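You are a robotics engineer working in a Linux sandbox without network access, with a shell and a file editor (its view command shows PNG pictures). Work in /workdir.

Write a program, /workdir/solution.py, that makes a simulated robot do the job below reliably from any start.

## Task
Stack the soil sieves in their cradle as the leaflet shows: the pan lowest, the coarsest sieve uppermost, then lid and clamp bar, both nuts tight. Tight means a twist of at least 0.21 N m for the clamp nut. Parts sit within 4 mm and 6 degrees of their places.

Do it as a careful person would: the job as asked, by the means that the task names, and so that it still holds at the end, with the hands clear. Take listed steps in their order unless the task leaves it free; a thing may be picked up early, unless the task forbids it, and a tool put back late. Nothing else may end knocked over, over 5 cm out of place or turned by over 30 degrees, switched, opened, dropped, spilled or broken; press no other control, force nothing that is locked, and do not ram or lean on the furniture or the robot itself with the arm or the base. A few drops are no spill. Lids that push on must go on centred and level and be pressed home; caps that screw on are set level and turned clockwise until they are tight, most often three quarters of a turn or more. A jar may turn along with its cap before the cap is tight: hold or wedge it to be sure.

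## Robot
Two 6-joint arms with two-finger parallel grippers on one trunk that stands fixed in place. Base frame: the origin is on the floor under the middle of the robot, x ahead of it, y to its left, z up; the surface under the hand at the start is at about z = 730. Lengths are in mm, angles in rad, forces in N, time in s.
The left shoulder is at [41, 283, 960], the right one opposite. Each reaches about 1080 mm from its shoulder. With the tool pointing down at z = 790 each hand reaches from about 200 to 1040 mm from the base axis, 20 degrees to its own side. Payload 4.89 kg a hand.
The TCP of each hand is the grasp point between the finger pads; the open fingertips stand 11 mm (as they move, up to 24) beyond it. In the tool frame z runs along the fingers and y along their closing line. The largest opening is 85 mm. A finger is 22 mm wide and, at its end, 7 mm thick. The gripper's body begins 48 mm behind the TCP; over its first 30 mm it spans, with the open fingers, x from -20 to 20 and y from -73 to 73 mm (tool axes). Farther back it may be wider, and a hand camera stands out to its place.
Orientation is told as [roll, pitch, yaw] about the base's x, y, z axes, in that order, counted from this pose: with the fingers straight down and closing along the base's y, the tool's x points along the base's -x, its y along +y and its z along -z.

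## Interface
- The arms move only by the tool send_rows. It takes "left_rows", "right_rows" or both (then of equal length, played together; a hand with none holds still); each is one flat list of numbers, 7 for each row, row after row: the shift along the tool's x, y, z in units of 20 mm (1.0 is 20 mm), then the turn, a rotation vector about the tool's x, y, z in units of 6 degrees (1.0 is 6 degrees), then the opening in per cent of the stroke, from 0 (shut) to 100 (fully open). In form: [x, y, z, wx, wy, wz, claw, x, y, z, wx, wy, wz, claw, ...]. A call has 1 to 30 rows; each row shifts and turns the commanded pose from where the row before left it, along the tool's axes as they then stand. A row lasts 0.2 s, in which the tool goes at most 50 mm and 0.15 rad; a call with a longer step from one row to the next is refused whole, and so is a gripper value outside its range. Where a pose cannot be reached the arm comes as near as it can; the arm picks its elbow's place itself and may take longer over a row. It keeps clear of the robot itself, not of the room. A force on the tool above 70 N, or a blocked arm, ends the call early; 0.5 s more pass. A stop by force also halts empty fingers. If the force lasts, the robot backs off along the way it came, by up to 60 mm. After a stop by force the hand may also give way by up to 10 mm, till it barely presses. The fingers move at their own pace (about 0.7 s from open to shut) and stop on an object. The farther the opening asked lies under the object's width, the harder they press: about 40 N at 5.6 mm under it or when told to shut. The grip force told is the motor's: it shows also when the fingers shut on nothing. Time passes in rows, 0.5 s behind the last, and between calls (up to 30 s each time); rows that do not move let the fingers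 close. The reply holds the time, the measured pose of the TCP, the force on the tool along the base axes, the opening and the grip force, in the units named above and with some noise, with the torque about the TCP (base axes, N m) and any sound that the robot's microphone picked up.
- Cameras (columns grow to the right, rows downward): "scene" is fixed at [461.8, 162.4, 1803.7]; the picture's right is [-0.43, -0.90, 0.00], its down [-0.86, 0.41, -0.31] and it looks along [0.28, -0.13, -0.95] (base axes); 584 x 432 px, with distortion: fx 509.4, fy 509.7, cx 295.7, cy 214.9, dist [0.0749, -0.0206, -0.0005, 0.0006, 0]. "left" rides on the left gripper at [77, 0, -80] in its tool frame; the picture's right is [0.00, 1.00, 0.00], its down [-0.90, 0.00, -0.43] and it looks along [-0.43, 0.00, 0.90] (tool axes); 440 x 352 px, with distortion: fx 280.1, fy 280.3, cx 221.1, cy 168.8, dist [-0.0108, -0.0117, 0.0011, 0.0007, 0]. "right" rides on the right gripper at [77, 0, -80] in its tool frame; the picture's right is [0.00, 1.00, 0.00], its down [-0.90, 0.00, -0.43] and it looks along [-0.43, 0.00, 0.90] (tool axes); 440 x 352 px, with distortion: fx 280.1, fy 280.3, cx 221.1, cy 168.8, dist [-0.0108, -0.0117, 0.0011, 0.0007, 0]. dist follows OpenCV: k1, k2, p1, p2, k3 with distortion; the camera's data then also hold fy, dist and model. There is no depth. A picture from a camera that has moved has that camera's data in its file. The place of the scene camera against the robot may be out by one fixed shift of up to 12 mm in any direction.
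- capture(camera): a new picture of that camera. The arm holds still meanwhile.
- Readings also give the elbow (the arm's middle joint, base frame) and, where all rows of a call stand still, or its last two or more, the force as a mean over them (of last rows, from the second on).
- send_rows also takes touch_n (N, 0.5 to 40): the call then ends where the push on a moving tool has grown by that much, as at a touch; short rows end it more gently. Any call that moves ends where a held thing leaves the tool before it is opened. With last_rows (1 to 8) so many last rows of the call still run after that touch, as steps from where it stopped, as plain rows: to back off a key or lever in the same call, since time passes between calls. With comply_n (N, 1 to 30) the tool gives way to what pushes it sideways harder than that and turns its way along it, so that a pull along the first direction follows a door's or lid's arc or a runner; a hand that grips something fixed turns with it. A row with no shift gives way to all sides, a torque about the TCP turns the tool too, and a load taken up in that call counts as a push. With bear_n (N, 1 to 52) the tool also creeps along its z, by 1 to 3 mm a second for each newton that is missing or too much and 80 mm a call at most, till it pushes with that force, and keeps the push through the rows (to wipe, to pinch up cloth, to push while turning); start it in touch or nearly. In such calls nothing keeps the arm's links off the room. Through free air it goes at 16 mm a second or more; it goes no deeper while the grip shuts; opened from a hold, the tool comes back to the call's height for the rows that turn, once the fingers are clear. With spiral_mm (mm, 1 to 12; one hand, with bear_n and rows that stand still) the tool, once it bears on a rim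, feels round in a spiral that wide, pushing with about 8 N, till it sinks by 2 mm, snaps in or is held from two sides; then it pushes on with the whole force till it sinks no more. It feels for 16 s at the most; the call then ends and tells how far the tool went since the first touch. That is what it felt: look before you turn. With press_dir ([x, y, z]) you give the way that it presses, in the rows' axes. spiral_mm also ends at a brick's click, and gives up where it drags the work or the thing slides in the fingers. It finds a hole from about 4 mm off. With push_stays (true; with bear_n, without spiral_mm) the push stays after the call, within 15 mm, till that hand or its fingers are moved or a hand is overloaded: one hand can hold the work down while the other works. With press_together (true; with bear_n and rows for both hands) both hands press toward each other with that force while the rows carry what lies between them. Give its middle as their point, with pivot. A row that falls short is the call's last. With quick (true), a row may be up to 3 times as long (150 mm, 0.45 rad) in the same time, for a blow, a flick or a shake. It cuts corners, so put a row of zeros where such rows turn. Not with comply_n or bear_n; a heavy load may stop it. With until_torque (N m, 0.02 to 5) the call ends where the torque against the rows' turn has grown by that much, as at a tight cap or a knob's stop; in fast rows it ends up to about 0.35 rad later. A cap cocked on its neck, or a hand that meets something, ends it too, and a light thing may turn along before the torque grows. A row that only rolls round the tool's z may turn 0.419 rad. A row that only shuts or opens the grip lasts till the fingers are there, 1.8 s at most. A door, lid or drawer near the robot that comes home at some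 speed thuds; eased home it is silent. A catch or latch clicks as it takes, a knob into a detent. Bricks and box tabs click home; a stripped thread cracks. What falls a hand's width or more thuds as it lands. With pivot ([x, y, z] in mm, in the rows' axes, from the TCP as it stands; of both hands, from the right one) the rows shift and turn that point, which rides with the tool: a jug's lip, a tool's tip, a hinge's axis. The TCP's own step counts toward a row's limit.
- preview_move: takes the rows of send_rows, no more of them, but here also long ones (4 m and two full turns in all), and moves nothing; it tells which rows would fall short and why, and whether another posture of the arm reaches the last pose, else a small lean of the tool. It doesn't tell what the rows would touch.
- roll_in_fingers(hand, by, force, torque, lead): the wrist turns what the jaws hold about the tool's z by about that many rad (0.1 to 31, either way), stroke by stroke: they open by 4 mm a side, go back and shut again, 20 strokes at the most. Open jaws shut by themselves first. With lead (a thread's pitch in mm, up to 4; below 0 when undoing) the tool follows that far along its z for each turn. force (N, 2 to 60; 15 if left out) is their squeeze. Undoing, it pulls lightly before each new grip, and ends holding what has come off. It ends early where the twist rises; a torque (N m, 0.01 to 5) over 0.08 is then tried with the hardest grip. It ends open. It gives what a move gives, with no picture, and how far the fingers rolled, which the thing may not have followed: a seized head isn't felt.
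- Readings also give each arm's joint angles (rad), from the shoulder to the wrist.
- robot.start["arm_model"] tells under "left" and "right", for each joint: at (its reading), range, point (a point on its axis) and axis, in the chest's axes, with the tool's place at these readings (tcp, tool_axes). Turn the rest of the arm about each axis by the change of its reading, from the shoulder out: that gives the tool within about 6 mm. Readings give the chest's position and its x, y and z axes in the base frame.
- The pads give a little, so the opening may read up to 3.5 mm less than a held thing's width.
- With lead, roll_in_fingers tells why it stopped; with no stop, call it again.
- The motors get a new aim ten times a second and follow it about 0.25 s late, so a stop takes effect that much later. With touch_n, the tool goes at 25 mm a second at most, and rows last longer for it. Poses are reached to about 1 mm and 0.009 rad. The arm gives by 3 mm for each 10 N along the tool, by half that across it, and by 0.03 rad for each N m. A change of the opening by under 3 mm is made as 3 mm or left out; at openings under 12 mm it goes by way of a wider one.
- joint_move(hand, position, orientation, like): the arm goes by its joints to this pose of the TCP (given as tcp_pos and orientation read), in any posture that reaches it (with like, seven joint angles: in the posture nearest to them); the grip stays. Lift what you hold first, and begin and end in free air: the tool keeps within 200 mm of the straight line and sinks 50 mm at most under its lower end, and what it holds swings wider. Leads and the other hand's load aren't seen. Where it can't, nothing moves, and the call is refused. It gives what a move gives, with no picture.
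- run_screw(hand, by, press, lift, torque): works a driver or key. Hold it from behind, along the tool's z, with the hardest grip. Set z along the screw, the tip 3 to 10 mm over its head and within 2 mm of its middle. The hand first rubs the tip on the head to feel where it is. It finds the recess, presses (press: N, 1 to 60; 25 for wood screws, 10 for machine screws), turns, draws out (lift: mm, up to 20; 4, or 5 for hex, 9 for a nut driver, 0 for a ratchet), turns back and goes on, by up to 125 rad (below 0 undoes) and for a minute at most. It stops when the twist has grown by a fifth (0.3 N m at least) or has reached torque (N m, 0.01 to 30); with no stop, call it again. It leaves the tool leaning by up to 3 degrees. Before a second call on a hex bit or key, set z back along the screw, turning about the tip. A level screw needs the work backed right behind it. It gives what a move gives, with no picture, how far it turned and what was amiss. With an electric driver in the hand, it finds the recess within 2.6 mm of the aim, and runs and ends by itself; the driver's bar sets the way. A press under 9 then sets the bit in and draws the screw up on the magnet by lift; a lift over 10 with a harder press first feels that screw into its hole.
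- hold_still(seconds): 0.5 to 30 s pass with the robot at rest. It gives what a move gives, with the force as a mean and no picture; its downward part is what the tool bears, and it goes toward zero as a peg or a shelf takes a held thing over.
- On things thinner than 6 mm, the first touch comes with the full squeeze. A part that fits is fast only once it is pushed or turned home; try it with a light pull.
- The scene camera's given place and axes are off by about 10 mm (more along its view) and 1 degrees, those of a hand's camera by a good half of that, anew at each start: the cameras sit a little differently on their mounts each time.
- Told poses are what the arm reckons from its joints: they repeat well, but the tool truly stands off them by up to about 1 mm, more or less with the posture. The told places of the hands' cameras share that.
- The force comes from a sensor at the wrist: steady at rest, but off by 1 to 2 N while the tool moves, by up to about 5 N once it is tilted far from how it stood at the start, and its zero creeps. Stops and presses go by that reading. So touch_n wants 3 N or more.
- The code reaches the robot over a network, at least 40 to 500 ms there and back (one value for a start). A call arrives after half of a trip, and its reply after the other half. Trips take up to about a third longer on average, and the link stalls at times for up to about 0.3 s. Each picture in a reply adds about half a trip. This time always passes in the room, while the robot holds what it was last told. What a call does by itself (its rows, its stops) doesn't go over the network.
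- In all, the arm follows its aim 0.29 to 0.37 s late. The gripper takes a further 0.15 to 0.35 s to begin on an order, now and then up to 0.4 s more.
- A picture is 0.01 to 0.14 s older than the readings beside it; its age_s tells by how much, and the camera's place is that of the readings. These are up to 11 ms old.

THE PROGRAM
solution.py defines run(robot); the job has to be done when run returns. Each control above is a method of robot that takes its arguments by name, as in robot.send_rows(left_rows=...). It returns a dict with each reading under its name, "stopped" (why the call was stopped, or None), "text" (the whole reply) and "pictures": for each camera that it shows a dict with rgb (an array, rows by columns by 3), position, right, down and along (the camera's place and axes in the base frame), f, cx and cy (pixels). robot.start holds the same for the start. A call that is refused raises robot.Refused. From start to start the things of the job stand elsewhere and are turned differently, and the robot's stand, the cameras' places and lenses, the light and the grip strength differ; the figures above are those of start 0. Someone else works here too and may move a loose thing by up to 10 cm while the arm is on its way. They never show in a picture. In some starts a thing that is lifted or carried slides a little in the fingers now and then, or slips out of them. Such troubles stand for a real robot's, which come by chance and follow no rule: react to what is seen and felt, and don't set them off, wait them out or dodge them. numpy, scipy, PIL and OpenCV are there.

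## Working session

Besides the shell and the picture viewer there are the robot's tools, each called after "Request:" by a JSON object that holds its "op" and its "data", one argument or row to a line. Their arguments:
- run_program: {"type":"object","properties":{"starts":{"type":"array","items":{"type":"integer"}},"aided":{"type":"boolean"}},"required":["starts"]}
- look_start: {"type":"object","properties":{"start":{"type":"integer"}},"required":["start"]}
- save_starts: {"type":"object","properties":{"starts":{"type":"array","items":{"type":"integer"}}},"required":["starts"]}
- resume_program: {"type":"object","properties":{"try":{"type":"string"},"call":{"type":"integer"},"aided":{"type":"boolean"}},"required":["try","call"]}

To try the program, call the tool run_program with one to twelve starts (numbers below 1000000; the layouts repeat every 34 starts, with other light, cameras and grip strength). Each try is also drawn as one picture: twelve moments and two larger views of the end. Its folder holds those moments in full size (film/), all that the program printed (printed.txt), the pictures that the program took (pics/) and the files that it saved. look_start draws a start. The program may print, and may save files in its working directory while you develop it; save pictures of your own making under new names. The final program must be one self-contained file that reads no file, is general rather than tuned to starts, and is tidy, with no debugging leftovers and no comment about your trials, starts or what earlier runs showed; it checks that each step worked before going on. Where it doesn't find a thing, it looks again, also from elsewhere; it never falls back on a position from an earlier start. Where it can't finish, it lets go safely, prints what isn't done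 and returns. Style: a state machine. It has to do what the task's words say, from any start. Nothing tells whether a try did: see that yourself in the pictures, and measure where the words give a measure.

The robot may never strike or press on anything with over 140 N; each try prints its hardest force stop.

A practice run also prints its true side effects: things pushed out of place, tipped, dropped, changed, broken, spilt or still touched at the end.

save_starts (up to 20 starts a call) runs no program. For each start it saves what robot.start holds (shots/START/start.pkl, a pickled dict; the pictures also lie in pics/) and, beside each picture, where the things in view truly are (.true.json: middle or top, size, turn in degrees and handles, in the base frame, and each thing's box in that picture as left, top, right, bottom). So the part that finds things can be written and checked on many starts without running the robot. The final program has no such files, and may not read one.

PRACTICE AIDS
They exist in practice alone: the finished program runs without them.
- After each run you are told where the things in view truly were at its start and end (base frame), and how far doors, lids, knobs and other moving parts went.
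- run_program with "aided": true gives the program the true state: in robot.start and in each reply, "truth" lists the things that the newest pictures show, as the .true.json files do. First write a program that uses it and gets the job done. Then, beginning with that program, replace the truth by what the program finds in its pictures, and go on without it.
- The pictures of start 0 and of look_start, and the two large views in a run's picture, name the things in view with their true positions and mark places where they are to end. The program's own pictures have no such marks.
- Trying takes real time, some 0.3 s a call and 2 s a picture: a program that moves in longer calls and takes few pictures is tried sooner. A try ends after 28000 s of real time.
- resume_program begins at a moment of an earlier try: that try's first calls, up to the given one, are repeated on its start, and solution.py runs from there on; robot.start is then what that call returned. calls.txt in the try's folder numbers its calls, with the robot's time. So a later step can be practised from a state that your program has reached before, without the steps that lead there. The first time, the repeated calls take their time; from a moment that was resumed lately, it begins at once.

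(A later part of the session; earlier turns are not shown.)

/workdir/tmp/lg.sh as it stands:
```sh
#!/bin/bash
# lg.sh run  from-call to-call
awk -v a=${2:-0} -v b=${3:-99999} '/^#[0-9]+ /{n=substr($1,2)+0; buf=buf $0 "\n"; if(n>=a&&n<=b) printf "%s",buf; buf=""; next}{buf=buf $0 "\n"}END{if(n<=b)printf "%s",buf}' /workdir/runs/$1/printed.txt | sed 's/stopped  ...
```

View /workdir/runs/018_start21/film.png

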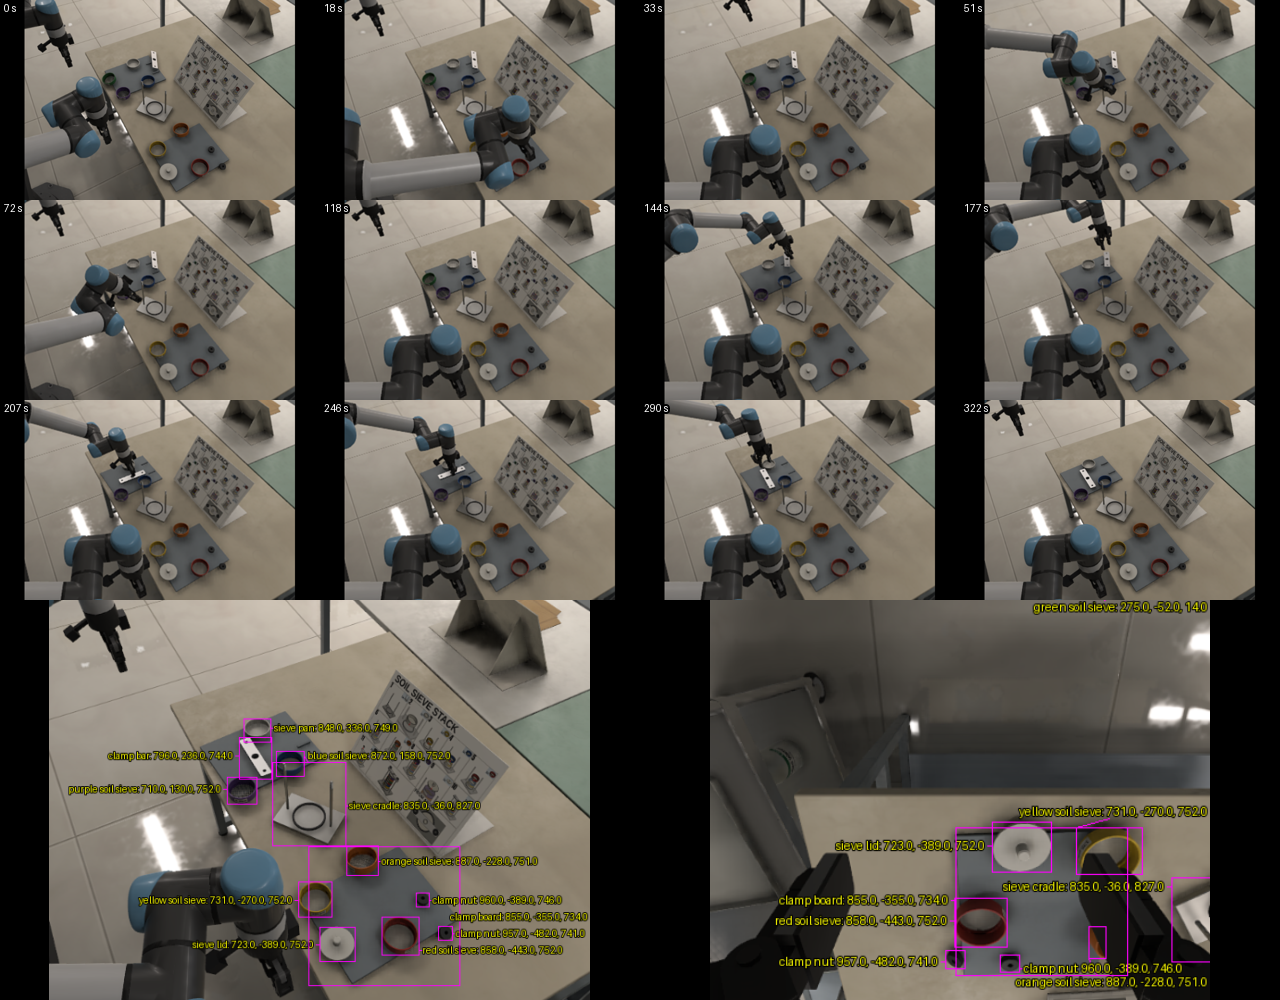

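```bash
cd /workdir; cat src/10_geometry.py src/50_arm.py src/60_planning.py
```

```text
"""Stack the soil sieves in their cradle and clamp them down.

The job is run by a state machine (class Job).  Things are found in the hand
cameras' pictures and measured by fitting their outlines; every grip and every
set-down is checked by feel and by eye before the next step begins.
Lengths are in mm, angles in rad, forces in N; poses are 4 x 4 matrices.
"""
from collections import Counter
from dataclasses import dataclass, field
from enum import Enum, auto
from functools import cached_property, lru_cache
from itertools import product

import cv2
import numpy as np
from scipy.spatial.transform import Rotation

# ---------------------------------------------------------------- geometry

UP = np.array([0.0, 0.0, 1.0])
FINGERS_DOWN = np.diag([-1.0, 1.0, -1.0])


def unit(v):
    return v / np.maximum(np.linalg.norm(v, axis=-1, keepdims=True), 1e-12)


def turn(vector):
    return Rotation.from_rotvec(vector).as_matrix()


def turn_between(a, b):
    """Rotation vector that takes the axes a to the axes b, in their common frame."""
    return Rotation.from_matrix(b[:3, :3] @ a[:3, :3].T).as_rotvec()


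def frame(position=(0, 0, 0), axes=np.eye(3)):
    pose = np.eye(4)
    pose[:3, :3] = axes
    pose[:3, 3] = position
    return pose


def inverse(pose):
    return frame(-pose[:3, :3].T @ pose[:3, 3], pose[:3, :3].T)


def apply(pose, points):
    return np.asarray(points, float) @ pose[:3, :3].T + pose[:3, 3]


def moved(pose, shift=(0, 0, 0), rotation=(0, 0, 0)):
    """The pose shifted and turned about its own origin, along the base axes."""
    return frame(pose[:3, 3] + shift, turn(rotation) @ pose[:3, :3])


def lean(axis):
    """The shortest turn that takes the vertical to this axis."""
    side = np.cross(UP, axis)
    return turn(unit(side) * np.arctan2(np.linalg.norm(side), axis[2]))


def tilt_of(pose):
    return float(np.arccos(np.clip(pose[2, 2], -1, 1)))


def yaw_of(pose):
    level = lean(pose[:3, 2]).T @ pose[:3, :3]
    return float(np.arctan2(level[1, 0], level[0, 0]))


def wrap(angle, period=2 * np.pi):
    return (angle + period / 2) % period - period / 2


def compass(angle):
    return np.stack([np.cos(angle), np.sin(angle), np.zeros_like(angle, float)], -1)


def apart(a, b):
    """Level distance between two poses."""
    return float(np.linalg.norm(a[:2, 3] - b[:2, 3]))


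def tool_pose(position, yaw, axis=UP):
    """Tool pose with the fingers pointing against the axis."""
    return frame(position, lean(axis) @ turn(UP * yaw) @ FINGERS_DOWN)


def tool_yaw(pose):
    return yaw_of(pose @ frame(axes=FINGERS_DOWN))


# -------------------------------------------------------------------- arms

STROKE = 85.0
WRIST_RADIUS = 55.0
MOST_TWIST = np.radians(160)


class Arm:
    """One arm: its readings, its reach, and moves between poses in the base frame."""

    def __init__(self, robot, side):
        self.robot, self.side = robot, side
        self.outward = 1 if side == "left" else -1
        self.camera = Camera()
        self.read(robot.start)
        self.claw = min(100 * self.opening / STROKE, 100.0)
        self.aim = self.pose
        self.eye = apply(inverse(self.pose), robot.start["pictures"][side]["position"])
        self.measure(robot.start)

    def measure(self, start):
        """Take the lengths of the links from the arm's model."""
        model = start["arm_model"][self.side]
        chest = frame(start["chest position"], np.array(start["chest axes"]).T)
        base, _, _, elbow, wrist, bend, flange = apply(chest, model["point"])
        hinge, along = np.array(model["axis"][1]), np.array(model["tool_axes"][2])
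        centre = flange + along * ((bend - flange) @ along)
        upper = elbow - base
        self.base = base
        self.hand_length = float(np.linalg.norm(centre - apply(chest, model["tcp"])))
        self.offset = float((centre - base) @ hinge)
        self.link = float((centre - wrist) @ unit(np.cross(along, hinge)))
        self.full_stretch = float(np.linalg.norm(upper - hinge * (upper @ hinge)) + np.linalg.norm(wrist - elbow))

    def read(self, reply):
        position, angles, self.force, self.moment, self.opening = (
            np.array(reply[f"{self.side}_{name}"], float)[()]
            for name in ("tcp_pos", "orientation", "ft_force", "moment", "grip_width"))
        self.pose = frame(position, Rotation.from_euler("xyz", angles).as_matrix() @ FINGERS_DOWN)
        self.reply = reply

    # What the arm can reach.

    def heading(self, pose):
        """Compass direction in which the arm stretches to this pose."""
        centre = pose[:3, 3] - pose[:3, 2] * self.hand_length - self.base
        return float(np.arctan2(centre[1], centre[0]) - np.arcsin(self.offset / max(np.hypot(*centre[:2]), 200)))

    def wrist(self, pose):
        """The three joints of the wrist at this pose, from the hand toward the elbow."""
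        hinge = compass(np.array(self.heading(pose) + np.pi / 2))
        first = pose[:3, 3] - pose[:3, 2] * self.hand_length
        second = first - self.link * unit(np.cross(pose[:3, 2], hinge))
        return np.array([first, second, second - hinge * self.offset])

    def limb(self, pose):
        """Points along the wrist and the forearm at this pose."""
        joints = self.wrist(pose)
        back = self.base - joints[2]
        rise = np.arccos(min(np.linalg.norm(back) / self.full_stretch, 1))
        forearm = turn(unit(np.cross(back, UP)) * rise) @ unit(back)
        return np.vstack([joints, (joints[1:] + joints[:-1]) / 2, joints[2] + np.outer((60, 120, 180, 240), forearm)])

    def slack(self, pose):
        """How much farther than this pose the arm could stretch."""
        return self.full_stretch - float(np.linalg.norm(self.wrist(pose)[2] - self.base))

    def twist(self, pose):
        """The wrist's turn at this pose, zero with the camera toward the shoulder."""
        return wrap(tool_yaw(pose) - self.heading(pose))

    def reaches(self, pose, spare=6.0):
        return self.slack(pose) > spare and abs(self.twist(pose)) < MOST_TWIST

    def drawn_in(self, pose, spare=15.0):
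        """The pose, brought toward the shoulder if it is too far out."""
        while self.slack(pose) < spare:
            pose = moved(pose, -5 * compass(np.array(self.heading(pose))))
        return pose

    def viewpoint(self, target, bearing, slant, distance):
        """Tool pose from which the camera, looking along the bearing, sees the target past the fingers."""
        ahead = compass(np.array(bearing))
        tilt = slant - np.radians(15)
        pose = tool_pose(np.zeros(3), bearing, UP * np.cos(tilt) - ahead * np.sin(tilt))
        eye = target + distance * (UP * np.cos(slant) - ahead * np.sin(slant))
        return moved(pose, eye - apply(pose, self.eye))

    def path(self, start, goal, pace, turn_pace=0.13):
        """Poses on the straight way to the goal; the wrist never turns through its stop."""
        yaws = [self.heading(p) + self.twist(p) for p in (start, goal)]
        swing = np.hypot(np.linalg.norm(goal[:3, 2] - start[:3, 2]), yaws[1] - yaws[0])
        count = int(np.ceil(max(np.linalg.norm(goal[:3, 3] - start[:3, 3]) / pace, swing / turn_pace, 1e-3)))
        return [tool_pose(start[:3, 3] * (1 - s) + goal[:3, 3] * s, yaws[0] * (1 - s) + yaws[1] * s,
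                          -unit(start[:3, 2] * (1 - s) + goal[:3, 2] * s))
                for s in np.arange(1, count + 1) / count]

    def through(self, goals, pace, turn_pace=0.13):
        poses = [goals[0]]
        for goal in goals[1:]:
            poses += self.path(poses[-1], goal, pace, turn_pace)
        return poses

    # Moving.  Rows count from the commanded pose, which is kept track of as the aim.

    def play(self, poses, **options):
        """Send the rows that lead through the poses.  True where the call ran to its end."""
        poses, rows = [self.aim, *poses], []
        for before, after in zip(poses, poses[1:]):
            step = inverse(before) @ after
            rows += [*step[:3, 3] / 20, *turn_between(np.eye(4), step) / np.radians(6), self.claw]
        self.read(self.robot.send_rows(**{f"{self.side}_rows": [float(v) for v in rows]}, **options))
        stopped = bool(self.reply["stopped"])
        self.aim = min(self.through(poses, 0.25, 0.002), key=self.miss) if stopped else poses[-1]
        push = np.linalg.norm(self.force)
        astray = self.miss(self.aim) > 6 + 0.4 * push
        if astray or "is now the measured one" in self.reply["text"]:
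            self.aim = self.pose
        elif push < 4 and np.linalg.norm(poses[-1][:3, 3] - poses[0][:3, 3]) > 30:
            self.aim = moved(self.aim, 0.3 * (self.pose - self.aim)[:3, 3], 0.3 * turn_between(self.aim, self.pose))
        return not (stopped or astray)

    def miss(self, pose):
        """How far the tool stands from the pose, its turn included."""
        return np.linalg.norm((self.pose - pose)[:3, 3]) + 40 * np.linalg.norm((self.pose - pose)[:3, :3])

    def go(self, *goals, pace=45.0, **options):
        """Move through the goals in straight lines.  True where the last one was reached."""
        poses = self.through([self.aim, *goals], pace)
        return all(self.play(poses[k:k + 30], **options) for k in range(1, len(poses), 30))

    def settle(self, goal):
        """Take out what the last move has left between the tool and the goal."""
        for _ in range(2):
            shift, rotation = (goal - self.pose)[:3, 3], turn_between(self.pose, goal)
            if np.linalg.norm(shift[:2]) > 0.6 or np.linalg.norm(rotation) > 0.008:
                self.go(moved(self.aim, shift, rotation))

    def grip(self, opening):
        self.claw = float(np.clip(100 * opening / STROKE, 0, 100))
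        self.play([self.aim])
        return self.opening

    def rest(self, seconds=0.5):
        self.read(self.robot.hold_still(seconds=seconds))

    def look(self):
        picture = self.robot.capture(camera=self.side)["pictures"][self.side]
        return View(picture, self.camera, self.pose, self.opening)


class Room:
    """What an arm has to keep clear of: the table and the things on it."""

    def __init__(self, arm, table, bodies, opening, load=None):
        self.arm, self.table = arm, table
        self.points = np.vstack([body.skin for body in bodies] + [np.zeros((1, 3))])
        self.tall = self.points[self.points[:, 2] > self.points[:, 2].max() - 100]
        self.solids = [Body(PALM, np.eye(4)), Body(fingers_shape(opening), np.eye(4))]
        self.solids += [load] if load else []
        self.skin = np.vstack([body.skin for body in self.solids])

    def gap(self, pose, above=0.0):
        """The least distance of the hand, its load and the wrist from all that stands above this height."""
        gap = np.linalg.norm(self.tall[:, None] - self.arm.limb(pose), axis=2).min() - WRIST_RADIUS
        local = apply(inverse(pose), self.points[self.points[:, 2] >= above])
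        local = local[(np.linalg.norm(local[:, :2], axis=1) < 150) & (local[:, 2] < 100)]
        return min([gap] + [body.distance(local).min() for body in self.solids if len(local)])

    def height(self, pose):
        """How high above the table the lowest point of the hand and its load is."""
        return float(apply(pose, self.skin)[:, 2].min() - self.table)

    def raised(self, pose, height):
        return self.arm.drawn_in(moved(pose, UP * max(height - self.height(pose), 0)))

    def route(self, goal):
        """Waypoints to the goal: the lowest way that passes well clear of all things; None if no way is clear."""
        arm, ways = self.arm, []
        least = min(0.0, self.gap(arm.aim) - 2)
        wanted = max(min(18.0, self.gap(arm.aim) - 2, self.gap(goal) - 2), least)
        for height in (70, 130, POST_TOP + 22, POST_TOP + 60):
            way = [self.raised(arm.aim, height), self.raised(goal, height), goal]
            gap = min(self.gap(pose) for pose in arm.through([arm.aim, *way], 25, 0.25))
            if gap >= wanted:
                return way
            ways.append((gap, way))
        gap, way = max(ways, key=lambda entry: entry[0])
        return way if gap >= least else None


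# ---------------------------------------------------------------- planning

FINGER_HALF_WIDTH = 11.0
LEAFLET_FOOT, LEAFLET_LEAN = 985.0, 0.36


@dataclass(frozen=True)
class Hold:
    """How a part is taken; heights count from its underside."""
    width: float     # between the pads
    opening: float   # of the fingers before and after
    middle: float    # height of the place that the pads press
    depth: float     # how far the fingertips pass that place
    floor: float     # least height of the fingertips
    sight: float     # camera distance for measuring the part
    hover: float     # height over its seat from which it is lined up
    entry: float     # height over its seat from which it is felt in


HOLDS = {PAN: Hold(80, 85, 16, 7, 7.5, 170, 22, 10), SIEVE: Hold(80, 85, 18, 8, 8.5, 170, 22, 10),
         LID: Hold(18, 40, 21, 7, 12.5, 170, 22, 10), BAR: Hold(34, 52, 7, 6, 0, 200, 38, 29),
         NUT: Hold(30, 50, 11, 6, 1, 145, 20, 10)}


def overreach(pose, subject, table):
    """How far the hand passes into the place where the leaflet may stand behind the subject."""
    foot = max(LEAFLET_FOOT, subject.skin[:, 0].max() + 24)
    points = apply(pose, PALM.skin)
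    return max(float(np.max(points[:, 0] - LEAFLET_LEAN * (points[:, 2] - table))) - foot, 0.0)


def fingertips(opening):
    """The outer corners of the fingertips in the tool frame."""
    return np.array(list(product((-FINGER_HALF_WIDTH, FINGER_HALF_WIDTH), (-opening / 2 - 7, opening / 2 + 7),
                                 [finger_reach(opening)])))


def grips(part):
    """Tool poses that take the part by its sides, each with its awkwardness.

    The tool may pitch about the closing line; on the bar it may also lean a little across it.
    """
    hold, round_part = HOLDS[part.shape], part.shape.round
    tips = np.vstack([fingertips(hold.width), fingertips(hold.opening)]) - UP * finger_reach(hold.width)
    lowest = part.skin[:, 2].min() + 1
    for yaw, pitch, roll in product(range(0, 360, 15 if round_part else 180), range(-45, 46, 5),
                                    [0] if round_part else range(-12, 13, 3)):
        axes = Rotation.from_euler("ZXY", (yaw, roll, pitch), degrees=True).as_matrix() @ FINGERS_DOWN
        local = frame(UP * hold.middle, axes)
        pose = part.pose @ local
        depth = min(hold.depth, (apply(local, tips)[:, 2].min() - hold.floor) / -local[2, 2],
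                    (apply(pose, tips)[:, 2].min() - lowest) / max(-pose[2, 2], 0.1))
        if depth - hold.width / 2 * abs(axes[2, 1]) > (3 if round_part else -1):
            yield (abs(pitch) + 3 * abs(roll) + 2 * (hold.depth - depth),
                   pose @ frame(UP * (depth - finger_reach(hold.width))))


def backed(pose, distance):
    return pose @ frame(UP * -distance)


def choose_grip(room, part, approach, shunned=()):
    """The handiest grip that the arm reaches clear of other things; None if there is none."""
    arm, options = room.arm, []
    for cost, pose in grips(part):
        ends = (pose, backed(pose, approach))
        if all(arm.reaches(end, 4) for end in ends) and apply(pose, PALM.skin)[:, 2].min() > room.table + 25:
            cost += 6 * abs(arm.twist(pose)) + 20 * np.arccos(-pose[2, 2]) + 0.5 * max(20 - arm.slack(pose), 0)
            cost += 25 * sum(np.linalg.norm(turn_between(pose, other)) < 0.2 for other in shunned)
            options.append((cost + 3 * overreach(pose, part, room.table), ends))
    best, least = None, np.inf
    for cost, ends in sorted(options, key=lambda option: option[0]):
        if cost > least:
            break
        gap = min(map(room.gap, ends))
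        cost += 3 * max(12 - gap, 0)
        if gap > 0 and cost < least:
            best, least = ends[0], cost
    return best


def behind(bar, heading, opening):
    """Tool pose with both fingertips just behind the bar, and the level direction away from the robot."""
    ahead = unit(np.cross(bar.pose[:3, 0], UP))
    ahead *= np.copysign(1, ahead @ compass(np.array(heading)))
    section = apply(bar.pose, list(product([0], (-17, 17), (0, 12))))
    edge = max(section, key=lambda corner: corner @ (ahead + 0.2 * UP))
    pose = tool_pose(edge + 7 * (ahead - UP), np.arctan2(ahead[1], ahead[0]), unit(UP - 0.4 * ahead))
    return pose @ frame((-FINGER_HALF_WIDTH, 0, -finger_reach(opening))), ahead


def squared(held):
    """The held part as the pads set it: midway between them and square to them."""
    across = held.pose[:3, 1] if not held.shape.round else unit(np.cross(held.pose[:3, 2], (1, 0, 0)))
    middle = frame(UP * HOLDS[held.shape].middle)
    pose = moved(held.pose @ middle, rotation=np.cross(across, (0, np.sign(across[1]), 0)))
    pose[1, 3] = 0
    return held.at(pose @ inverse(middle))


def righted(held, share):
    """The held part turned toward the tool's axis by this share of its slant."""
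    axis = held.pose[:3, 2]
    return held.at(moved(held.pose, rotation=unit(np.cross(UP, axis)) * np.arccos(np.clip(-axis[2], -1, 1)) * share))


def tool_for(held, seat, spin):
    """The tool pose that has the held part on the seat; a slight slant is left to the seat to take out."""
    held = righted(held, float(-held.pose[2, 2] > np.cos(0.03)))
    return seat @ frame(axes=turn(UP * spin)) @ inverse(held.pose)


def choose_placing(room, held, seats, rise):
    """The handiest tool pose that puts the held part on one of the seats from straight above."""
    arm, options = room.arm, []
    for seat in seats:
        for spin in np.radians(range(0, 360, 5 if held.shape.round else 180)):
            pose = tool_for(held, seat, spin)
            way = [moved(pose, UP * height) for height in np.linspace(0, rise, int(2 + rise / 40))]
            if all(arm.reaches(step, 3) for step in way) and apply(pose, PALM.skin)[:, 2].min() > room.table + 25:
                gap = min(room.gap(step, seat[2, 3] + SKIRT + 1) for step in way)
                cost = 3 * abs(arm.twist(pose)) - min(gap, 25) + 0.5 * max(20 - arm.slack(way[-1]), 0)
                options += [(cost, pose)] if gap > 5 and room.gap(pose) > -2 else []
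    return min(options, key=lambda option: option[0])[1] if options else None


def seated_from(pose, held, seat):
    """The tool pose nearest to this one that has the held part on the seat."""
    spin = yaw_of(pose @ held.pose) - yaw_of(seat)
    return tool_for(held, seat, spin if held.shape.round else np.pi * np.round(spin / np.pi))


def towed(cradle, end, way):
    """The cradle's poses as the post at one end is drawn along a straight way; the rest trails behind."""
    post, yaw, poses = apply(cradle.pose, (end * POST_X, 0, 0)), yaw_of(cradle.pose), []
    count = int(np.ceil(np.linalg.norm(way) / 10))
    for k in range(1, count + 1):
        yaw += end * np.cross(compass(np.array(yaw)), way / count)[2] / 175
        poses.append(frame(post + way * k / count - end * POST_X * compass(np.array(yaw)), turn(UP * yaw)))
    return poses


def other_post(cradle, end):
    return Body(Shape([Prism(PALE, PLATE_TOP, POST_TOP, POST_RADIUS, at=(-end * POST_X, 0))]), cradle.pose)


def post_grip(cradle, end, yaw):
    """Tool pose that takes a post low down, from the robot's side."""
    axis = UP * np.cos(0.84) - compass(np.array(yaw)) * np.sin(0.84)
    return tool_pose(apply(cradle.pose, (end * POST_X, 0, 52)) + 14 * axis, yaw, axis)
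```

```bash
cd /workdir; sed -n 1,300p src/70_job.py
```

```text
# --------------------------------------------------------------------- job

# The leaflet's order, with the height of each part's underside over the table.
STEPS = (("pan", 12), ("yellow sieve", 28), ("blue sieve", 50), ("red sieve", 72), ("green sieve", 94),
         ("orange sieve", 116), ("purple sieve", 138), ("lid", 160), ("bar", 171), ("nut", 183), ("nut", 183))
NUT_PERCH, NUT_PLAY, THREAD_PITCH, NUT_TORQUE = POST_TOP - 4.5, 0.4, 1.25, 0.3
CARRY_HEIGHT, APPROACH = 242.0, 35.0

# Survey stations (x, y outward, lean) and directions of view (bearing, slant in degrees).
STATIONS = ((620, 470, 0), (620, 190, 0), (810, 190, 0.2), (810, 470, 0.2))
ALL_ROUND = ((-110, 18), (-55, 38), (0, 18), (0, 48), (55, 38), (110, 18))
THREE_SIDES = ((-65, 30), (0, 42), (65, 30))
TWO_SIDES = ((-65, 28), (65, 28))


class State(Enum):
    SURVEY = auto()
    CALIBRATE = auto()
    TAKE_STOCK = auto()
    CHOOSE = auto()
    DRAW_CRADLE = auto()
    INSPECT = auto()
    SEARCH = auto()
    RAKE = auto()
    GRASP = auto()
    CARRY = auto()
    LINE_UP = auto()
    SET_DOWN = auto()
    SET_ASIDE = auto()
    SCREW = auto()
    CHECK = auto()
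    TIGHTEN = auto()
    RECOVER = auto()
    FINISH = auto()
    END = auto()


# How often a state may be entered for one step of the leaflet.
PATIENCE = {State.SURVEY: 5, State.DRAW_CRADLE: 4, State.LINE_UP: 40, State.SET_DOWN: 30,
            State.TIGHTEN: 24, State.FINISH: 3}


class Upset(Exception):
    """A move was stopped or cannot be made, or the part left the fingers."""


class Job:
    """The state machine: each state is the method of that name, and returns the next state."""

    def __init__(self, robot):
        self.robot = robot
        self.arms = [Arm(robot, "left"), Arm(robot, "right")]
        self.arm = self.arms[0]      # the arm at work; the other one is parked
        self.table = TABLE
        self.cradle = None
        self.stack = []              # parts that were seen to be seated
        self.loose = []              # parts that lie about
        self.part = None             # the part in the works
        self.held = None             # that part in the tool frame, while it is held
        self.laid = None             # that part in the cradle, till it is checked
        self.seat = self.goal = None
        self.overview, self.close_views = [], []
        self.ground = self.extent = None
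        self.misses, self.shunned = 0, []
        self.tight = 0               # how many times in a row a nut was found tight
        self.visits = Counter()

    def run(self):
        state = State.SURVEY
        while state is not State.END:
            self.visits[state, len(self.stack)] += 1
            if self.visits[state, len(self.stack)] > PATIENCE.get(state, 14):
                print(f"giving up: no progress in {state.name}")
                state = State.END if state is State.FINISH else State.FINISH
                continue
            try:
                state = getattr(self, state.name.lower())()
            except (Upset, self.robot.Refused) as trouble:
                print(f"{state.name}: {trouble}")
                state = state if state is State.FINISH else State.RECOVER
        left = [name for name, _ in STEPS[len(self.stack):]] + ["tightening"] * (self.tight < 3)
        print("not done: " + ", ".join(left) if left else "done: the sieves are stacked and clamped")

    # Getting about.

    def bodies(self, without=None):
        return [body for body in (self.cradle, self.laid, *self.stack, *self.loose) if body and body is not without]

    def room(self, opening=None, without=None, arm=None):
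        """The arm's room as it stands, or else that of the bare hand at this opening."""
        arm = arm or self.arm
        if opening is None:
            return Room(arm, self.table, self.bodies(without), arm.opening, self.held)
        return Room(arm, self.table, self.bodies(without), opening)

    def move(self, goal, pace=45.0):
        if self.arm.miss(goal) > 0.5 and not self.arm.go(goal, pace=pace):
            raise Upset(self.arm.reply["stopped"] or "a pose was not reached")

    def travel(self, goal):
        way = self.room().route(goal)
        if not way:
            raise Upset("no way is clear")
        for waypoint in way:
            if np.linalg.norm((waypoint - self.arm.aim)[:3]) > 3 or waypoint is goal:
                self.move(waypoint, 25.0 if self.held or waypoint is goal else 45.0)

    def park(self):
        self.travel(tool_pose((540, 470 * self.arm.outward, self.table + 300), 0))

    def use(self, arm):
        if arm is not self.arm:
            self.park()
            self.arm = arm

    def arm_for(self, part):
        """The arm nearer to the part, unless only the other one can take it to a seat."""
        def merit(arm):
            slack = arm.slack(tool_pose(part.face, 0))
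            return slack > -30 and any(self.can_serve(arm, seat, 0) for seat in self.seats(part.name)), slack
        return max(self.arms, key=merit)

    def look_round(self, subject, target, distance, directions):
        """Pictures of the target from these directions, or from the nearest ones that the arm can take."""
        arm, room, views = self.arm, self.room(), []
        heading = arm.heading(tool_pose(target, 0))
        if arm.twist(arm.aim) > 0:
            directions = directions[::-1]
        for bearing, slant in directions:
            for share, steeper in product((1, 0.8, 0.6, 0.4, 0.2), (0, 10, 20, -10)):
                pose = arm.viewpoint(target, heading + np.radians(bearing * share), np.radians(slant + steeper), distance)
                if (arm.reaches(pose) and room.gap(pose) > 22 and room.height(pose) > 45
                        and not overreach(pose, subject, self.table)):
                    self.travel(pose)
                    views.append(arm.look())
                    break
        return views

    # The cradle and its seats.

    def seats(self, name):
        """Where the part of this name may go."""
        if name != "nut":
            return [self.cradle.pose @ frame(UP * dict(STEPS)[name])]
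        posts = [self.cradle.pose @ frame((*post, NUT_PERCH)) for post in POSTS]
        nuts = [body for body in (*self.stack, self.laid) if body and body.shape is NUT]
        return [post for post in posts if all(apart(post, nut.pose) > 20 for nut in nuts)]

    def can_serve(self, arm, seat, spare):
        return arm.slack(tool_pose((*seat[:2, 3], self.table + CARRY_HEIGHT), 0)) > spare

    def handy(self, pose, spare):
        """Whether a cradle at this pose is near enough for the arms that have parts left to put in."""
        for part in self.loose:
            arm = max(self.arms, key=lambda arm: arm.slack(tool_pose(part.face, 0)))
            spots = [(*post, 0) for post in POSTS] if part.shape is NUT else [(0, 0, 0)]
            if not all(self.can_serve(arm, pose @ frame(spot), spare) for spot in spots):
                return False
        return True

    def shift_cradle(self, cradle):
        """Take the cradle to stand here now, with all that is in it."""
        change = cradle.pose @ inverse(self.cradle.pose)
        for body in filter(None, (*self.stack, self.laid)):
            body.pose = change @ body.pose
        self.cradle = cradle

    def spot_cradle(self, views, area):
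        """Look for the cradle afresh in these views; True where it was found."""
        seen = sightings(views, self.table, [CRADLE], area)
        if not seen or seen[0].match < (0.3 if self.stack else 0.55):
            return False
        if self.cradle and abs(wrap(yaw_of(seen[0].pose) - yaw_of(self.cradle.pose))) > np.pi / 2:
            seen[0].pose = seen[0].pose @ frame(axes=turn(UP * np.pi))
        self.cradle = self.cradle or seen[0]
        self.shift_cradle(seen[0].at(frame((*seen[0].pose[:2, 3], self.table), turn(UP * yaw_of(seen[0].pose)))))
        return True

    def follow_cradle(self, views):
        """Measure the cradle in these views; True where they bear it out."""
        for again in (False, True):
            if again and not self.spot_cradle(views, around(self.cradle.face, 220)):
                break
            cradle = measure(self.cradle, views, self.bodies(self.cradle))
            if cradle.match > 0.55:
                self.shift_cradle(cradle)
                return True
        return False

    # Finding things.

    def survey(self):
        """Look over the whole table, each time from other places."""
        count = sum(n for (state, _), n in self.visits.items() if state is State.SURVEY) - 1
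        shift = 45 * compass(np.array(2.4 * count)) * (count > 0)
        self.overview = []
        for arm in self.arms[::-1]:
            self.use(arm)
            views = []
            for x, y, slope in STATIONS:
                station = tool_pose(shift + (x, y * arm.outward, self.table + 300), 0, unit(UP - (slope, 0, 0)))
                self.travel(arm.drawn_in(station))
                views.append(arm.look())
            arm.camera.cast = colour_cast(views, self.table)
            self.overview += views
        if self.ground:
            found = self.follow_cradle(self.overview) or self.spot_cradle(self.overview, WORKTOP)
            return State.TAKE_STOCK if found else State.SURVEY
        return State.CALIBRATE if self.spot_cradle(self.overview, WORKTOP) else State.SURVEY

    def calibrate(self):
        """Learn how each camera sits on its hand, from the empty cradle."""
        for arm in sorted(self.arms, key=lambda arm: arm is not self.arm):
            self.use(arm)
            views = self.look_round(self.cradle, self.cradle.pose[:3, 3] + UP * 60, 320, ALL_ROUND)
            if len(views) < 3 or not self.spot_cradle(views, around(self.cradle.face, 200)):
                return State.SURVEY
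            self.cradle = calibrate(self.cradle, views)
            self.table = self.cradle.pose[2, 3]
            if self.cradle.match < 0.6:
                return State.SURVEY
        return State.TAKE_STOCK if self.overview else State.CHOOSE

    def missing(self):
        return [name for name, _ in STEPS[len(self.stack) + bool(self.laid):]]

    def take_stock(self):
        """Name and place all loose parts from the survey's pictures."""
        self.loose = []
        self.loose = identify(self.overview, self.table + 7, self.missing(), self.bodies())
        if not self.ground:
            self.ground = Ground(self.overview, self.table, self.cradle)
            self.extent = cv2.convexHull(np.array([body.face[:2] for body in self.bodies()], np.float32))
        self.overview = []
        return State.CHECK if self.stack or self.laid else State.CHOOSE

    def next_part(self):
        """The loose part that is due next, if it is known where one lies."""
        parts = [part for part in self.loose if [part.name] == self.missing()[:1]]
        return min(parts, key=lambda part: apart(part.pose, self.cradle.pose), default=None)

    def choose(self):
        if len(self.stack) == len(STEPS):
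            return State.TIGHTEN
        self.part = self.next_part()
        if not self.part:
            return State.SURVEY
        if not self.handy(self.cradle.pose, 3 if self.stack else 8) and self.visits[State.DRAW_CRADLE, len(self.stack)] < 3:
            return State.DRAW_CRADLE
        self.use(self.arm_for(self.part))
        return State.INSPECT

    def update(self, part):
        self.loose[self.loose.index(self.part)] = self.part = part

    def confirmed(self, part, views):
        """The part measured in these views, or None where they do not show it there."""
        others = self.bodies(part)
        found = measure(part, views, others)
        sure = min(rate(found, [view], others) for view in views) > LEAST_MATCH - 0.1 and found.match > LEAST_MATCH
        return found if sure and name_of(found, views, others) == part.name else None

    def inspect(self):
        """Measure the part from close by."""
        part = self.part
        self.arm.grip(STROKE)
        self.close_views = self.look_round(part, part.face, HOLDS[part.shape].sight, TWO_SIDES)
        found = self.close_views and self.confirmed(part, self.close_views)
        if not found:
            return State.SEARCH
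        self.update(found)
        return State.GRASP

    def search(self):
        """Look round the place where the part was last known to be."""
        place = np.array([*self.part.face[:2], self.table + 20])
        views = self.look_round(self.part, place, 320, THREE_SIDES)
        self.loose.remove(self.part)
        self.loose += identify(views, self.table + 7, [self.part.name], self.bodies(), around(place, 220))
        return State.CHOOSE

    # Bringing the cradle within reach.

    def plan_tow(self):
        """The arm, the grip on a post, the way to draw it, and where the cradle should then stand."""
        rim, options = self.cradle.shape.skin[self.cradle.shape.skin[:, 2] < 3], []
        for end, bearing in product((-1, 1), np.radians(range(105, 256, 15))):
            direction, crowding = compass(bearing), 0.0
            for k, pose in enumerate(towed(self.cradle, end, 240 * direction), 1):
                points = apply(pose, rim)
                nearest = min([body.distance(points + 10 * UP).min() for body in self.loose] + [50])
                crowding += max(12 - self.ground.room(points).min(), 0) * min(k / 3, 1) + max(20 - nearest, 0)
                crowding += max(self.extent[..., 0].min() - 10 - points[:, 0].min(), 0)
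                if self.handy(pose, 22):
                    options.append((10 * k + 3 * crowding, end, 10 * k * direction, pose))
                    break
        for _, end, way, pose in sorted(options, key=lambda option: option[0]):
            arms = sorted(self.arms, key=lambda arm: -arm.outward * pose[1, 3])
```

```bash
cd /workdir; sed -n 300,600p src/70_job.py
```

```text
            arms = sorted(self.arms, key=lambda arm: -arm.outward * pose[1, 3])
            for yaw, arm in product((0, -0.4, 0.4, -0.8, 0.8), arms):
                grip = post_grip(self.cradle, end, yaw)
                if all(self.clear_at_post(arm, self.cradle.at(stand), end, moved(grip, shift))
                       for stand, shift in ((self.cradle.pose, 0 * way), (pose, way))):
                    return arm, end, yaw, way
        return None

    def clear_at_post(self, arm, cradle, end, grip):
        """Whether the arm can come down to this grip on a post, and leave it again."""
        change = cradle.pose @ inverse(self.cradle.pose)
        bodies = [other_post(cradle, end), *self.loose, *(body.at(change @ body.pose) for body in self.stack)]
        room = Room(arm, self.table, bodies, 50)
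        poses = [grip, *(moved(backed(grip, 60), UP * rise) for rise in (0, 40, 80, 120))]
        return all(arm.reaches(pose) and room.gap(pose) > 10 for pose in poses)

    def draw_cradle(self):
        """Draw the cradle nearer by one of its posts."""
        plan = self.plan_tow()
        if not plan:
            return State.CHOOSE
        arm, end, yaw, way = plan
        self.use(arm)
        arm.grip(50)
        grip = post_grip(self.cradle, end, yaw)
        self.travel(backed(grip, 60))
        if arm.go(grip, pace=8, touch_n=6) and 4 < arm.grip(0) < 14:
            start = arm.pose
            arm.go(moved(arm.aim, way), pace=5, touch_n=25)
            drawn = (arm.pose - start)[:3, 3] * (1, 1, 0)
            self.shift_cradle(self.cradle.at([self.cradle.pose, *towed(self.cradle, end, drawn)][-1]))
        arm.grip(50)
        self.move(backed(arm.aim, 60), 20)
        arm.grip(STROKE)
        return State.CHECK if self.stack else State.CALIBRATE

    # Taking a part.

    def rake(self):
        """Draw a bar that lies too far out, or stands on its edge, toward the robot."""
        arm = self.arm
        pose, ahead = behind(self.part, arm.heading(self.part.pose), arm.grip(40))
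        self.travel(arm.drawn_in(moved(pose, UP * 25), 2))
        arm.go(arm.drawn_in(pose, 2), pace=4, touch_n=4)
        arm.go(moved(arm.aim, -50 * ahead), pace=4, touch_n=8)
        self.move(moved(arm.aim, UP * APPROACH + 5 * ahead), 8)
        return State.SEARCH

    def feel_in(self, grip):
        """Bring the open fingers from before the part to the grip, and shut them; True if they hold it."""
        arm, hold = self.arm, HOLDS[self.part.shape]
        self.move(backed(grip, 24), 10)
        arm.settle(backed(grip, 24))
        if not arm.go(backed(arm.aim, -24), pace=4, touch_n=4):
            if apply(inverse(arm.pose), grip[:3, 3])[2] > 8:
                return False
            self.move(backed(arm.aim, 1.5), 2)
        return -4 < arm.grip(0) - hold.width < 3.5

    def let_go(self, rise=APPROACH):
        """Open the fingers and draw them back."""
        self.held = None
        self.arm.grip(HOLDS[self.part.shape].opening)
        self.move(self.arm.drawn_in(moved(self.arm.aim, UP * rise), 2), 12)

    def grasp(self):
        arm, hold = self.arm, HOLDS[self.part.shape]
        grip = choose_grip(self.room(hold.opening, self.part), self.part, APPROACH, self.shunned)
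        if grip is None:
            return State.RAKE if self.part.shape is BAR else State.SEARCH
        arm.grip(hold.opening)
        self.travel(backed(grip, APPROACH))
        found = self.confirmed(self.part, [*self.close_views, arm.look()])
        if not found:
            return State.SEARCH
        grip = moved(grip, found.face - self.part.face)
        self.update(found)
        if not self.feel_in(grip):
            self.shunned.append(grip)
            self.let_go()
            return State.INSPECT
        self.held = found.at(inverse(arm.pose) @ found.pose)
        skew = abs(self.held.pose[1, 2]) * (found.shape is BAR)
        self.held = squared(self.held)
        self.loose.remove(found)
        self.move(arm.drawn_in(moved(arm.aim, UP * APPROACH), 2), 8)
        if not self.see_held(arm.look()) or skew > 0.05:
            self.shunned.append(grip)
            return State.SET_ASIDE
        self.misses = 0
        return State.CARRY

    def holding(self):
        return bool(self.held) and abs(self.arm.opening - HOLDS[self.held.shape].width) < 5

    def see_held(self, view):
        """Measure how the part sits in the fingers; True where the picture shows it."""
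        if not self.holding():
            raise Upset("the part is not in the fingers")
        found = measure_held(self.held.at(self.arm.pose @ self.held.pose), view, self.arm.pose, self.bodies())
        if found.match > LEAST_HELD_MATCH:
            self.held = found.at(inverse(self.arm.pose) @ found.pose)
        return found.match > LEAST_HELD_MATCH

    # Putting it in.

    def carry(self):
        """Take the part to a little above its seat."""
        hold, seats = HOLDS[self.held.shape], self.seats(self.held.name)
        rise = max(self.table + POST_TOP + 15 - seats[0][2, 3], hold.hover)
        self.goal = choose_placing(self.room(hold.opening), self.held, seats, rise)
        if self.goal is None:
            return State.SET_ASIDE
        self.seat = min(seats, key=lambda seat: apart(seat, self.goal @ self.held.pose))
        self.travel(moved(self.goal, UP * hold.hover))
        return State.LINE_UP

    def line_up(self):
        """See the part and what it goes on in one picture, and aim accordingly."""
        view = self.arm.look()
        if not self.see_held(view):
            return State.SET_ASIDE
        nests = self.stack and self.held.shape in (SIEVE, LID)
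        base = self.stack[-1] if nests else self.cradle
        others = [*self.bodies(base), self.held.at(self.arm.pose @ self.held.pose)]
        seen = fit(base, [view], (1.5, 1.5, 1e-3, 1e-5, 1e-5, 0.01), others, (6, 4, 3, 2, 2))
        if seen.match < 0.3 or apart(seen.pose, base.pose) > 4:
            return State.SET_ASIDE
        seat = self.seat
        if self.held.shape not in (BAR, NUT):
            seat = frame((*seen.pose[:2, 3], seat[2, 3]), seat[:3, :3])
        goal = seated_from(self.goal, self.held, seat)
        if np.linalg.norm((goal - self.goal)[:3, 3]) > 8 or np.linalg.norm(turn_between(goal, self.goal)) > 0.08:
            return State.CARRY
        self.goal = goal
        return State.SET_DOWN

    def feel_down(self, goal, beyond):
        """Lower the part till it bears, at most so far beyond the goal; return its height over the goal."""
        arm, before = self.arm, np.inf
        for force in (4, 5, 6):
            arm.go(moved(arm.aim, UP * (goal[2, 3] - beyond - arm.pose[2, 3])), pace=2, touch_n=force)
            if not self.holding() or "left the tool" in (arm.reply["stopped"] or ""):
                raise Upset("the part left the fingers")
            height = arm.pose[2, 3] - goal[2, 3]
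            if height < 1 or height > before - 1.5:
                break
            before = height
        return height

    def set_down(self):
        """Feel the part into its seat; where it stays high, lift it and try again a little aside."""
        arm, hold = self.arm, HOLDS[self.held.shape]
        goal = moved(self.goal, 0.9 * np.sqrt(max(self.misses - 1, 0)) * compass(np.array(2.4 * self.misses)))
        self.move(moved(goal, UP * hold.entry), 8)
        arm.settle(moved(goal, UP * hold.entry))
        if self.feel_down(goal, 3) > 2:
            self.misses += 1
            self.move(moved(arm.aim, UP * (goal[2, 3] + hold.hover - arm.pose[2, 3])), 5)
            return State.LINE_UP if self.misses < 8 else State.SET_ASIDE
        self.laid = self.held.at(arm.pose @ self.held.pose)
        self.let_go()
        return State.SCREW if self.laid.shape is NUT else State.CHECK

    def free_spots(self):
        """Poses at which the held part may lie level on the table or on a board, the nearest first."""
        shape, spots = self.held.shape, []
        rim = np.vstack([(shape.size + 12) * compass(np.linspace(0, 2 * np.pi, 24)), np.zeros(3)])
        rim[:, 1] *= 1 if shape.round else 0.35
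        here = (self.arm.pose @ self.held.pose)[:3, 3]
        for place in level_grid(np.arange(690, 910, 15.0), np.arange(-500, 501, 15.0), self.table).reshape(-1, 3):
            if cv2.pointPolygonTest(self.extent, tuple(map(float, place[:2])), False) > 0:
                for yaw in (0,) if shape.round else (0, np.pi / 2):
                    pose = frame(place, turn(UP * yaw))
                    points = apply(pose, rim)
                    gap = min(body.distance(points + 10 * UP).min() for body in self.bodies())
                    bare = np.mean(self.ground.room(points) > 0)
                    if gap > 10 and self.arm.slack(tool_pose(place + 60 * UP, 0)) > 25:
                        cost = np.linalg.norm(place - here) + 2000 * min(bare, 1 - bare) - 4 * min(gap, 40)
                        spots.append((cost, pose))
        return [pose for _, pose in sorted(spots, key=lambda spot: spot[0])]

    def set_aside(self):
        """Put the part down on a free spot, as level as the hand allows, to take it afresh."""
        room, spots = self.room(HOLDS[self.held.shape].opening), self.free_spots()[:40]
        placings = (choose_placing(room, righted(self.held, share), [spot], 60)
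                    for share in (0, 0.4, 0.7, 1) for spot in spots)
        goal = next((placing for placing in placings if placing is not None), None)
        if goal is None:
            return State.CARRY
        self.travel(moved(goal, UP * 40))
        self.see_held(self.arm.look())
        self.feel_down(goal, 12)
        self.part = self.held.at(self.arm.pose @ self.held.pose)
        self.loose.append(self.part)
        self.let_go()
        return State.CHECK

    # The nuts.

    def turn_nut(self, nut, angle):
        """Take the nut on its post from straight above and turn it by this angle; True where it gets tight first."""
        arm, hold = self.arm, HOLDS[NUT]
        grip = tool_pose(nut.pose[:3, 3] + UP * (hold.middle - hold.depth + finger_reach(hold.width)), 0)
        grip = tool_pose(grip[:3, 3], arm.heading(grip))
        self.part, stopped = nut, None
        arm.grip(hold.opening)
        self.travel(arm.drawn_in(backed(grip, 26), 2))
        seen = fit(nut, [arm.look()], (1, 1, 0.7, 0.03, 0.03, 0.01), self.bodies(nut), (8, 6, 4, 3, 2, 2))
        if seen.match > LEAST_MATCH and self.feel_in(moved(grip, seen.face - nut.face)):
            while angle > 0.5 and not stopped:
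                arm.read(self.robot.roll_in_fingers(hand=arm.side, by=min(angle, 30.0), lead=THREAD_PITCH,
                                                    torque=NUT_TORQUE))
                arm.aim, stopped, rolled = arm.pose, arm.reply["stopped"], abs(arm.reply["fingers rolled"])
                nut.pose[2, 3] -= THREAD_PITCH * rolled / (2 * np.pi)
                angle -= max(rolled, 1.0)
        self.let_go()
        return "torque" in (stopped or "")

    def screw(self):
        """Run the nut down to just above the bar; one nut alone would only tip the bar."""
        way = min(self.laid.pose[2, 3] - self.table, NUT_PERCH) - STEPS[-1][1] - NUT_PLAY
        self.turn_nut(self.laid, float(2 * np.pi * way / THREAD_PITCH))
        return State.CHECK

    def tighten(self):
        """Tighten the nuts by turns, till each has met the torque with the other one tight."""
        nut = self.stack[-1]
        self.use(max(self.arms, key=lambda arm: (arm is self.arm) * 50 + arm.slack(tool_pose(nut.face, 0))))
        self.tight = self.tight + 1 if self.turn_nut(nut, 3.0) else 0
        self.stack[-2:] = nut, self.stack[-2]
        return State.FINISH if self.tight >= 3 else State.TIGHTEN

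    # Checking, and coping.

    def check(self):
        """Measure the cradle with the arm that works next, and see that the last part is seated."""
        upcoming = self.next_part()
        self.use(self.arm_for(upcoming) if upcoming else self.arm)
        self.arm.grip(STROKE)
        top = self.laid or (self.stack[-1] if self.stack else self.cradle)
        target = np.array([*self.cradle.pose[:2, 3], (top.face[2] + self.table) / 2 + 30])
        views = self.look_round(self.cradle, target, 280, THREE_SIDES)
        if len(views) < 2 or not self.follow_cradle(views):
            return State.SURVEY
        if not self.laid and self.stack:
            self.laid = self.stack.pop()
        if self.laid:
            found = self.confirmed(self.laid, views)
            self.laid = None
            height = self.table + STEPS[len(self.stack)][1]
            if not found or found.pose[2, 3] < height - 4:
                return State.CHOOSE
            off = min(apart(found.pose, seat) for seat in self.seats(found.name))
            if off < 3 and found.pose[2, 3] < height + 2 and (found.shape is NUT or tilt_of(found.pose) < 0.06):
                self.stack.append(found)
                self.shunned = []
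            elif found.shape is NUT and off < 3:
                self.laid = found
                return State.SCREW
            else:
                self.loose.append(found)
        return State.CHOOSE

    def recover(self):
        """After a stop or a loss: get clear, and find out how things stand."""
        arm, lost = self.arm, self.held
        arm.rest(1.0)
        if self.holding():
            arm.go(arm.drawn_in(moved(arm.aim, UP * APPROACH), 2), pace=8)
            return State.SET_ASIDE
        self.held = None
        if not lost:
            arm.grip(max(arm.opening, 40))
            arm.go(arm.drawn_in(moved(arm.aim, UP * APPROACH), 2), pace=8)
            return State.SURVEY
        place = (arm.pose @ lost.pose)[:3, 3]
        seat = min(self.seats(lost.name), key=lambda seat: apart(seat, frame(place)))
        arm.go(arm.drawn_in(moved(arm.aim, UP * APPROACH), 2), pace=8)
        if apart(seat, frame(place)) < 45:
            self.laid = lost.at(seat)
            return State.CHECK
        self.part = lost.at(frame((*place[:2], self.table + 7)))
        self.loose.append(self.part)
        return State.SEARCH

    def finish(self):
        """Leave the hands empty and clear."""
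        if self.holding():
            self.set_aside()
        self.park()
        return State.END


def run(robot):
    Job(robot).run()
```

```bash
cd /workdir; tmp/lg.sh 018_start21 60 96
```

```text
#64 t84 c30 r take_stock -> CHOOSE yel(731,-270)0.89 red(858,-442)0.88 ora(887,-225)0.86 gre(692,273)0.85 blu(887,149)0.77 pur(723,133)0.85 bar(1007,299)0.74 lid(723,-388)0.72 pan(874,326)0.70 nut(959
#64 t60 c0 l choose -> INSPECT ======== bar
 seen bar: [1003.8 301.9 741. ] t22.5 y65 m0.79 (2 views)
#66 t129 c1 l inspect -> GRASP 
 grip none
#73 t129 c0 l grasp -> RAKE 
 ~ ['heard: thud, thud']
#73 t144 c0 l rake -> SEARCH 
#80 t155 c11 l search -> CHOOSE yel(731,-270)0.89 red(858,-442)0.88 ora(887,-225)0.86 gre(692,273)0.85 blu(887,149)0.77 pur(723,133)0.85 lid(723,-388)0.72 pan(874,326)0.70 nut(959,-389)0.90 nut(958,-4
#90 t155 c0 l choose -> INSPECT ======== bar
 seen bar: [965.9 322.4 743.5] t9.7 y66 m0.85 (2 views)
#90 t174 c1 l inspect -> GRASP 
 grip [966.7 323. 770.3] t0.8 y66 rel tilt 10 twist 64 slack 14 gap 10
 seen bar: [965.9 322.3 743.4] t9.7 y66 m0.84 (3 views)
 feel_in True off [-0.4 -0.2 -0.5] w34.3
#96 t191 c2 l grasp -> SET_ASIDE held [ -0.8 -0.4 -26.6] t10.0 y-0 m0.68 w34.3
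```

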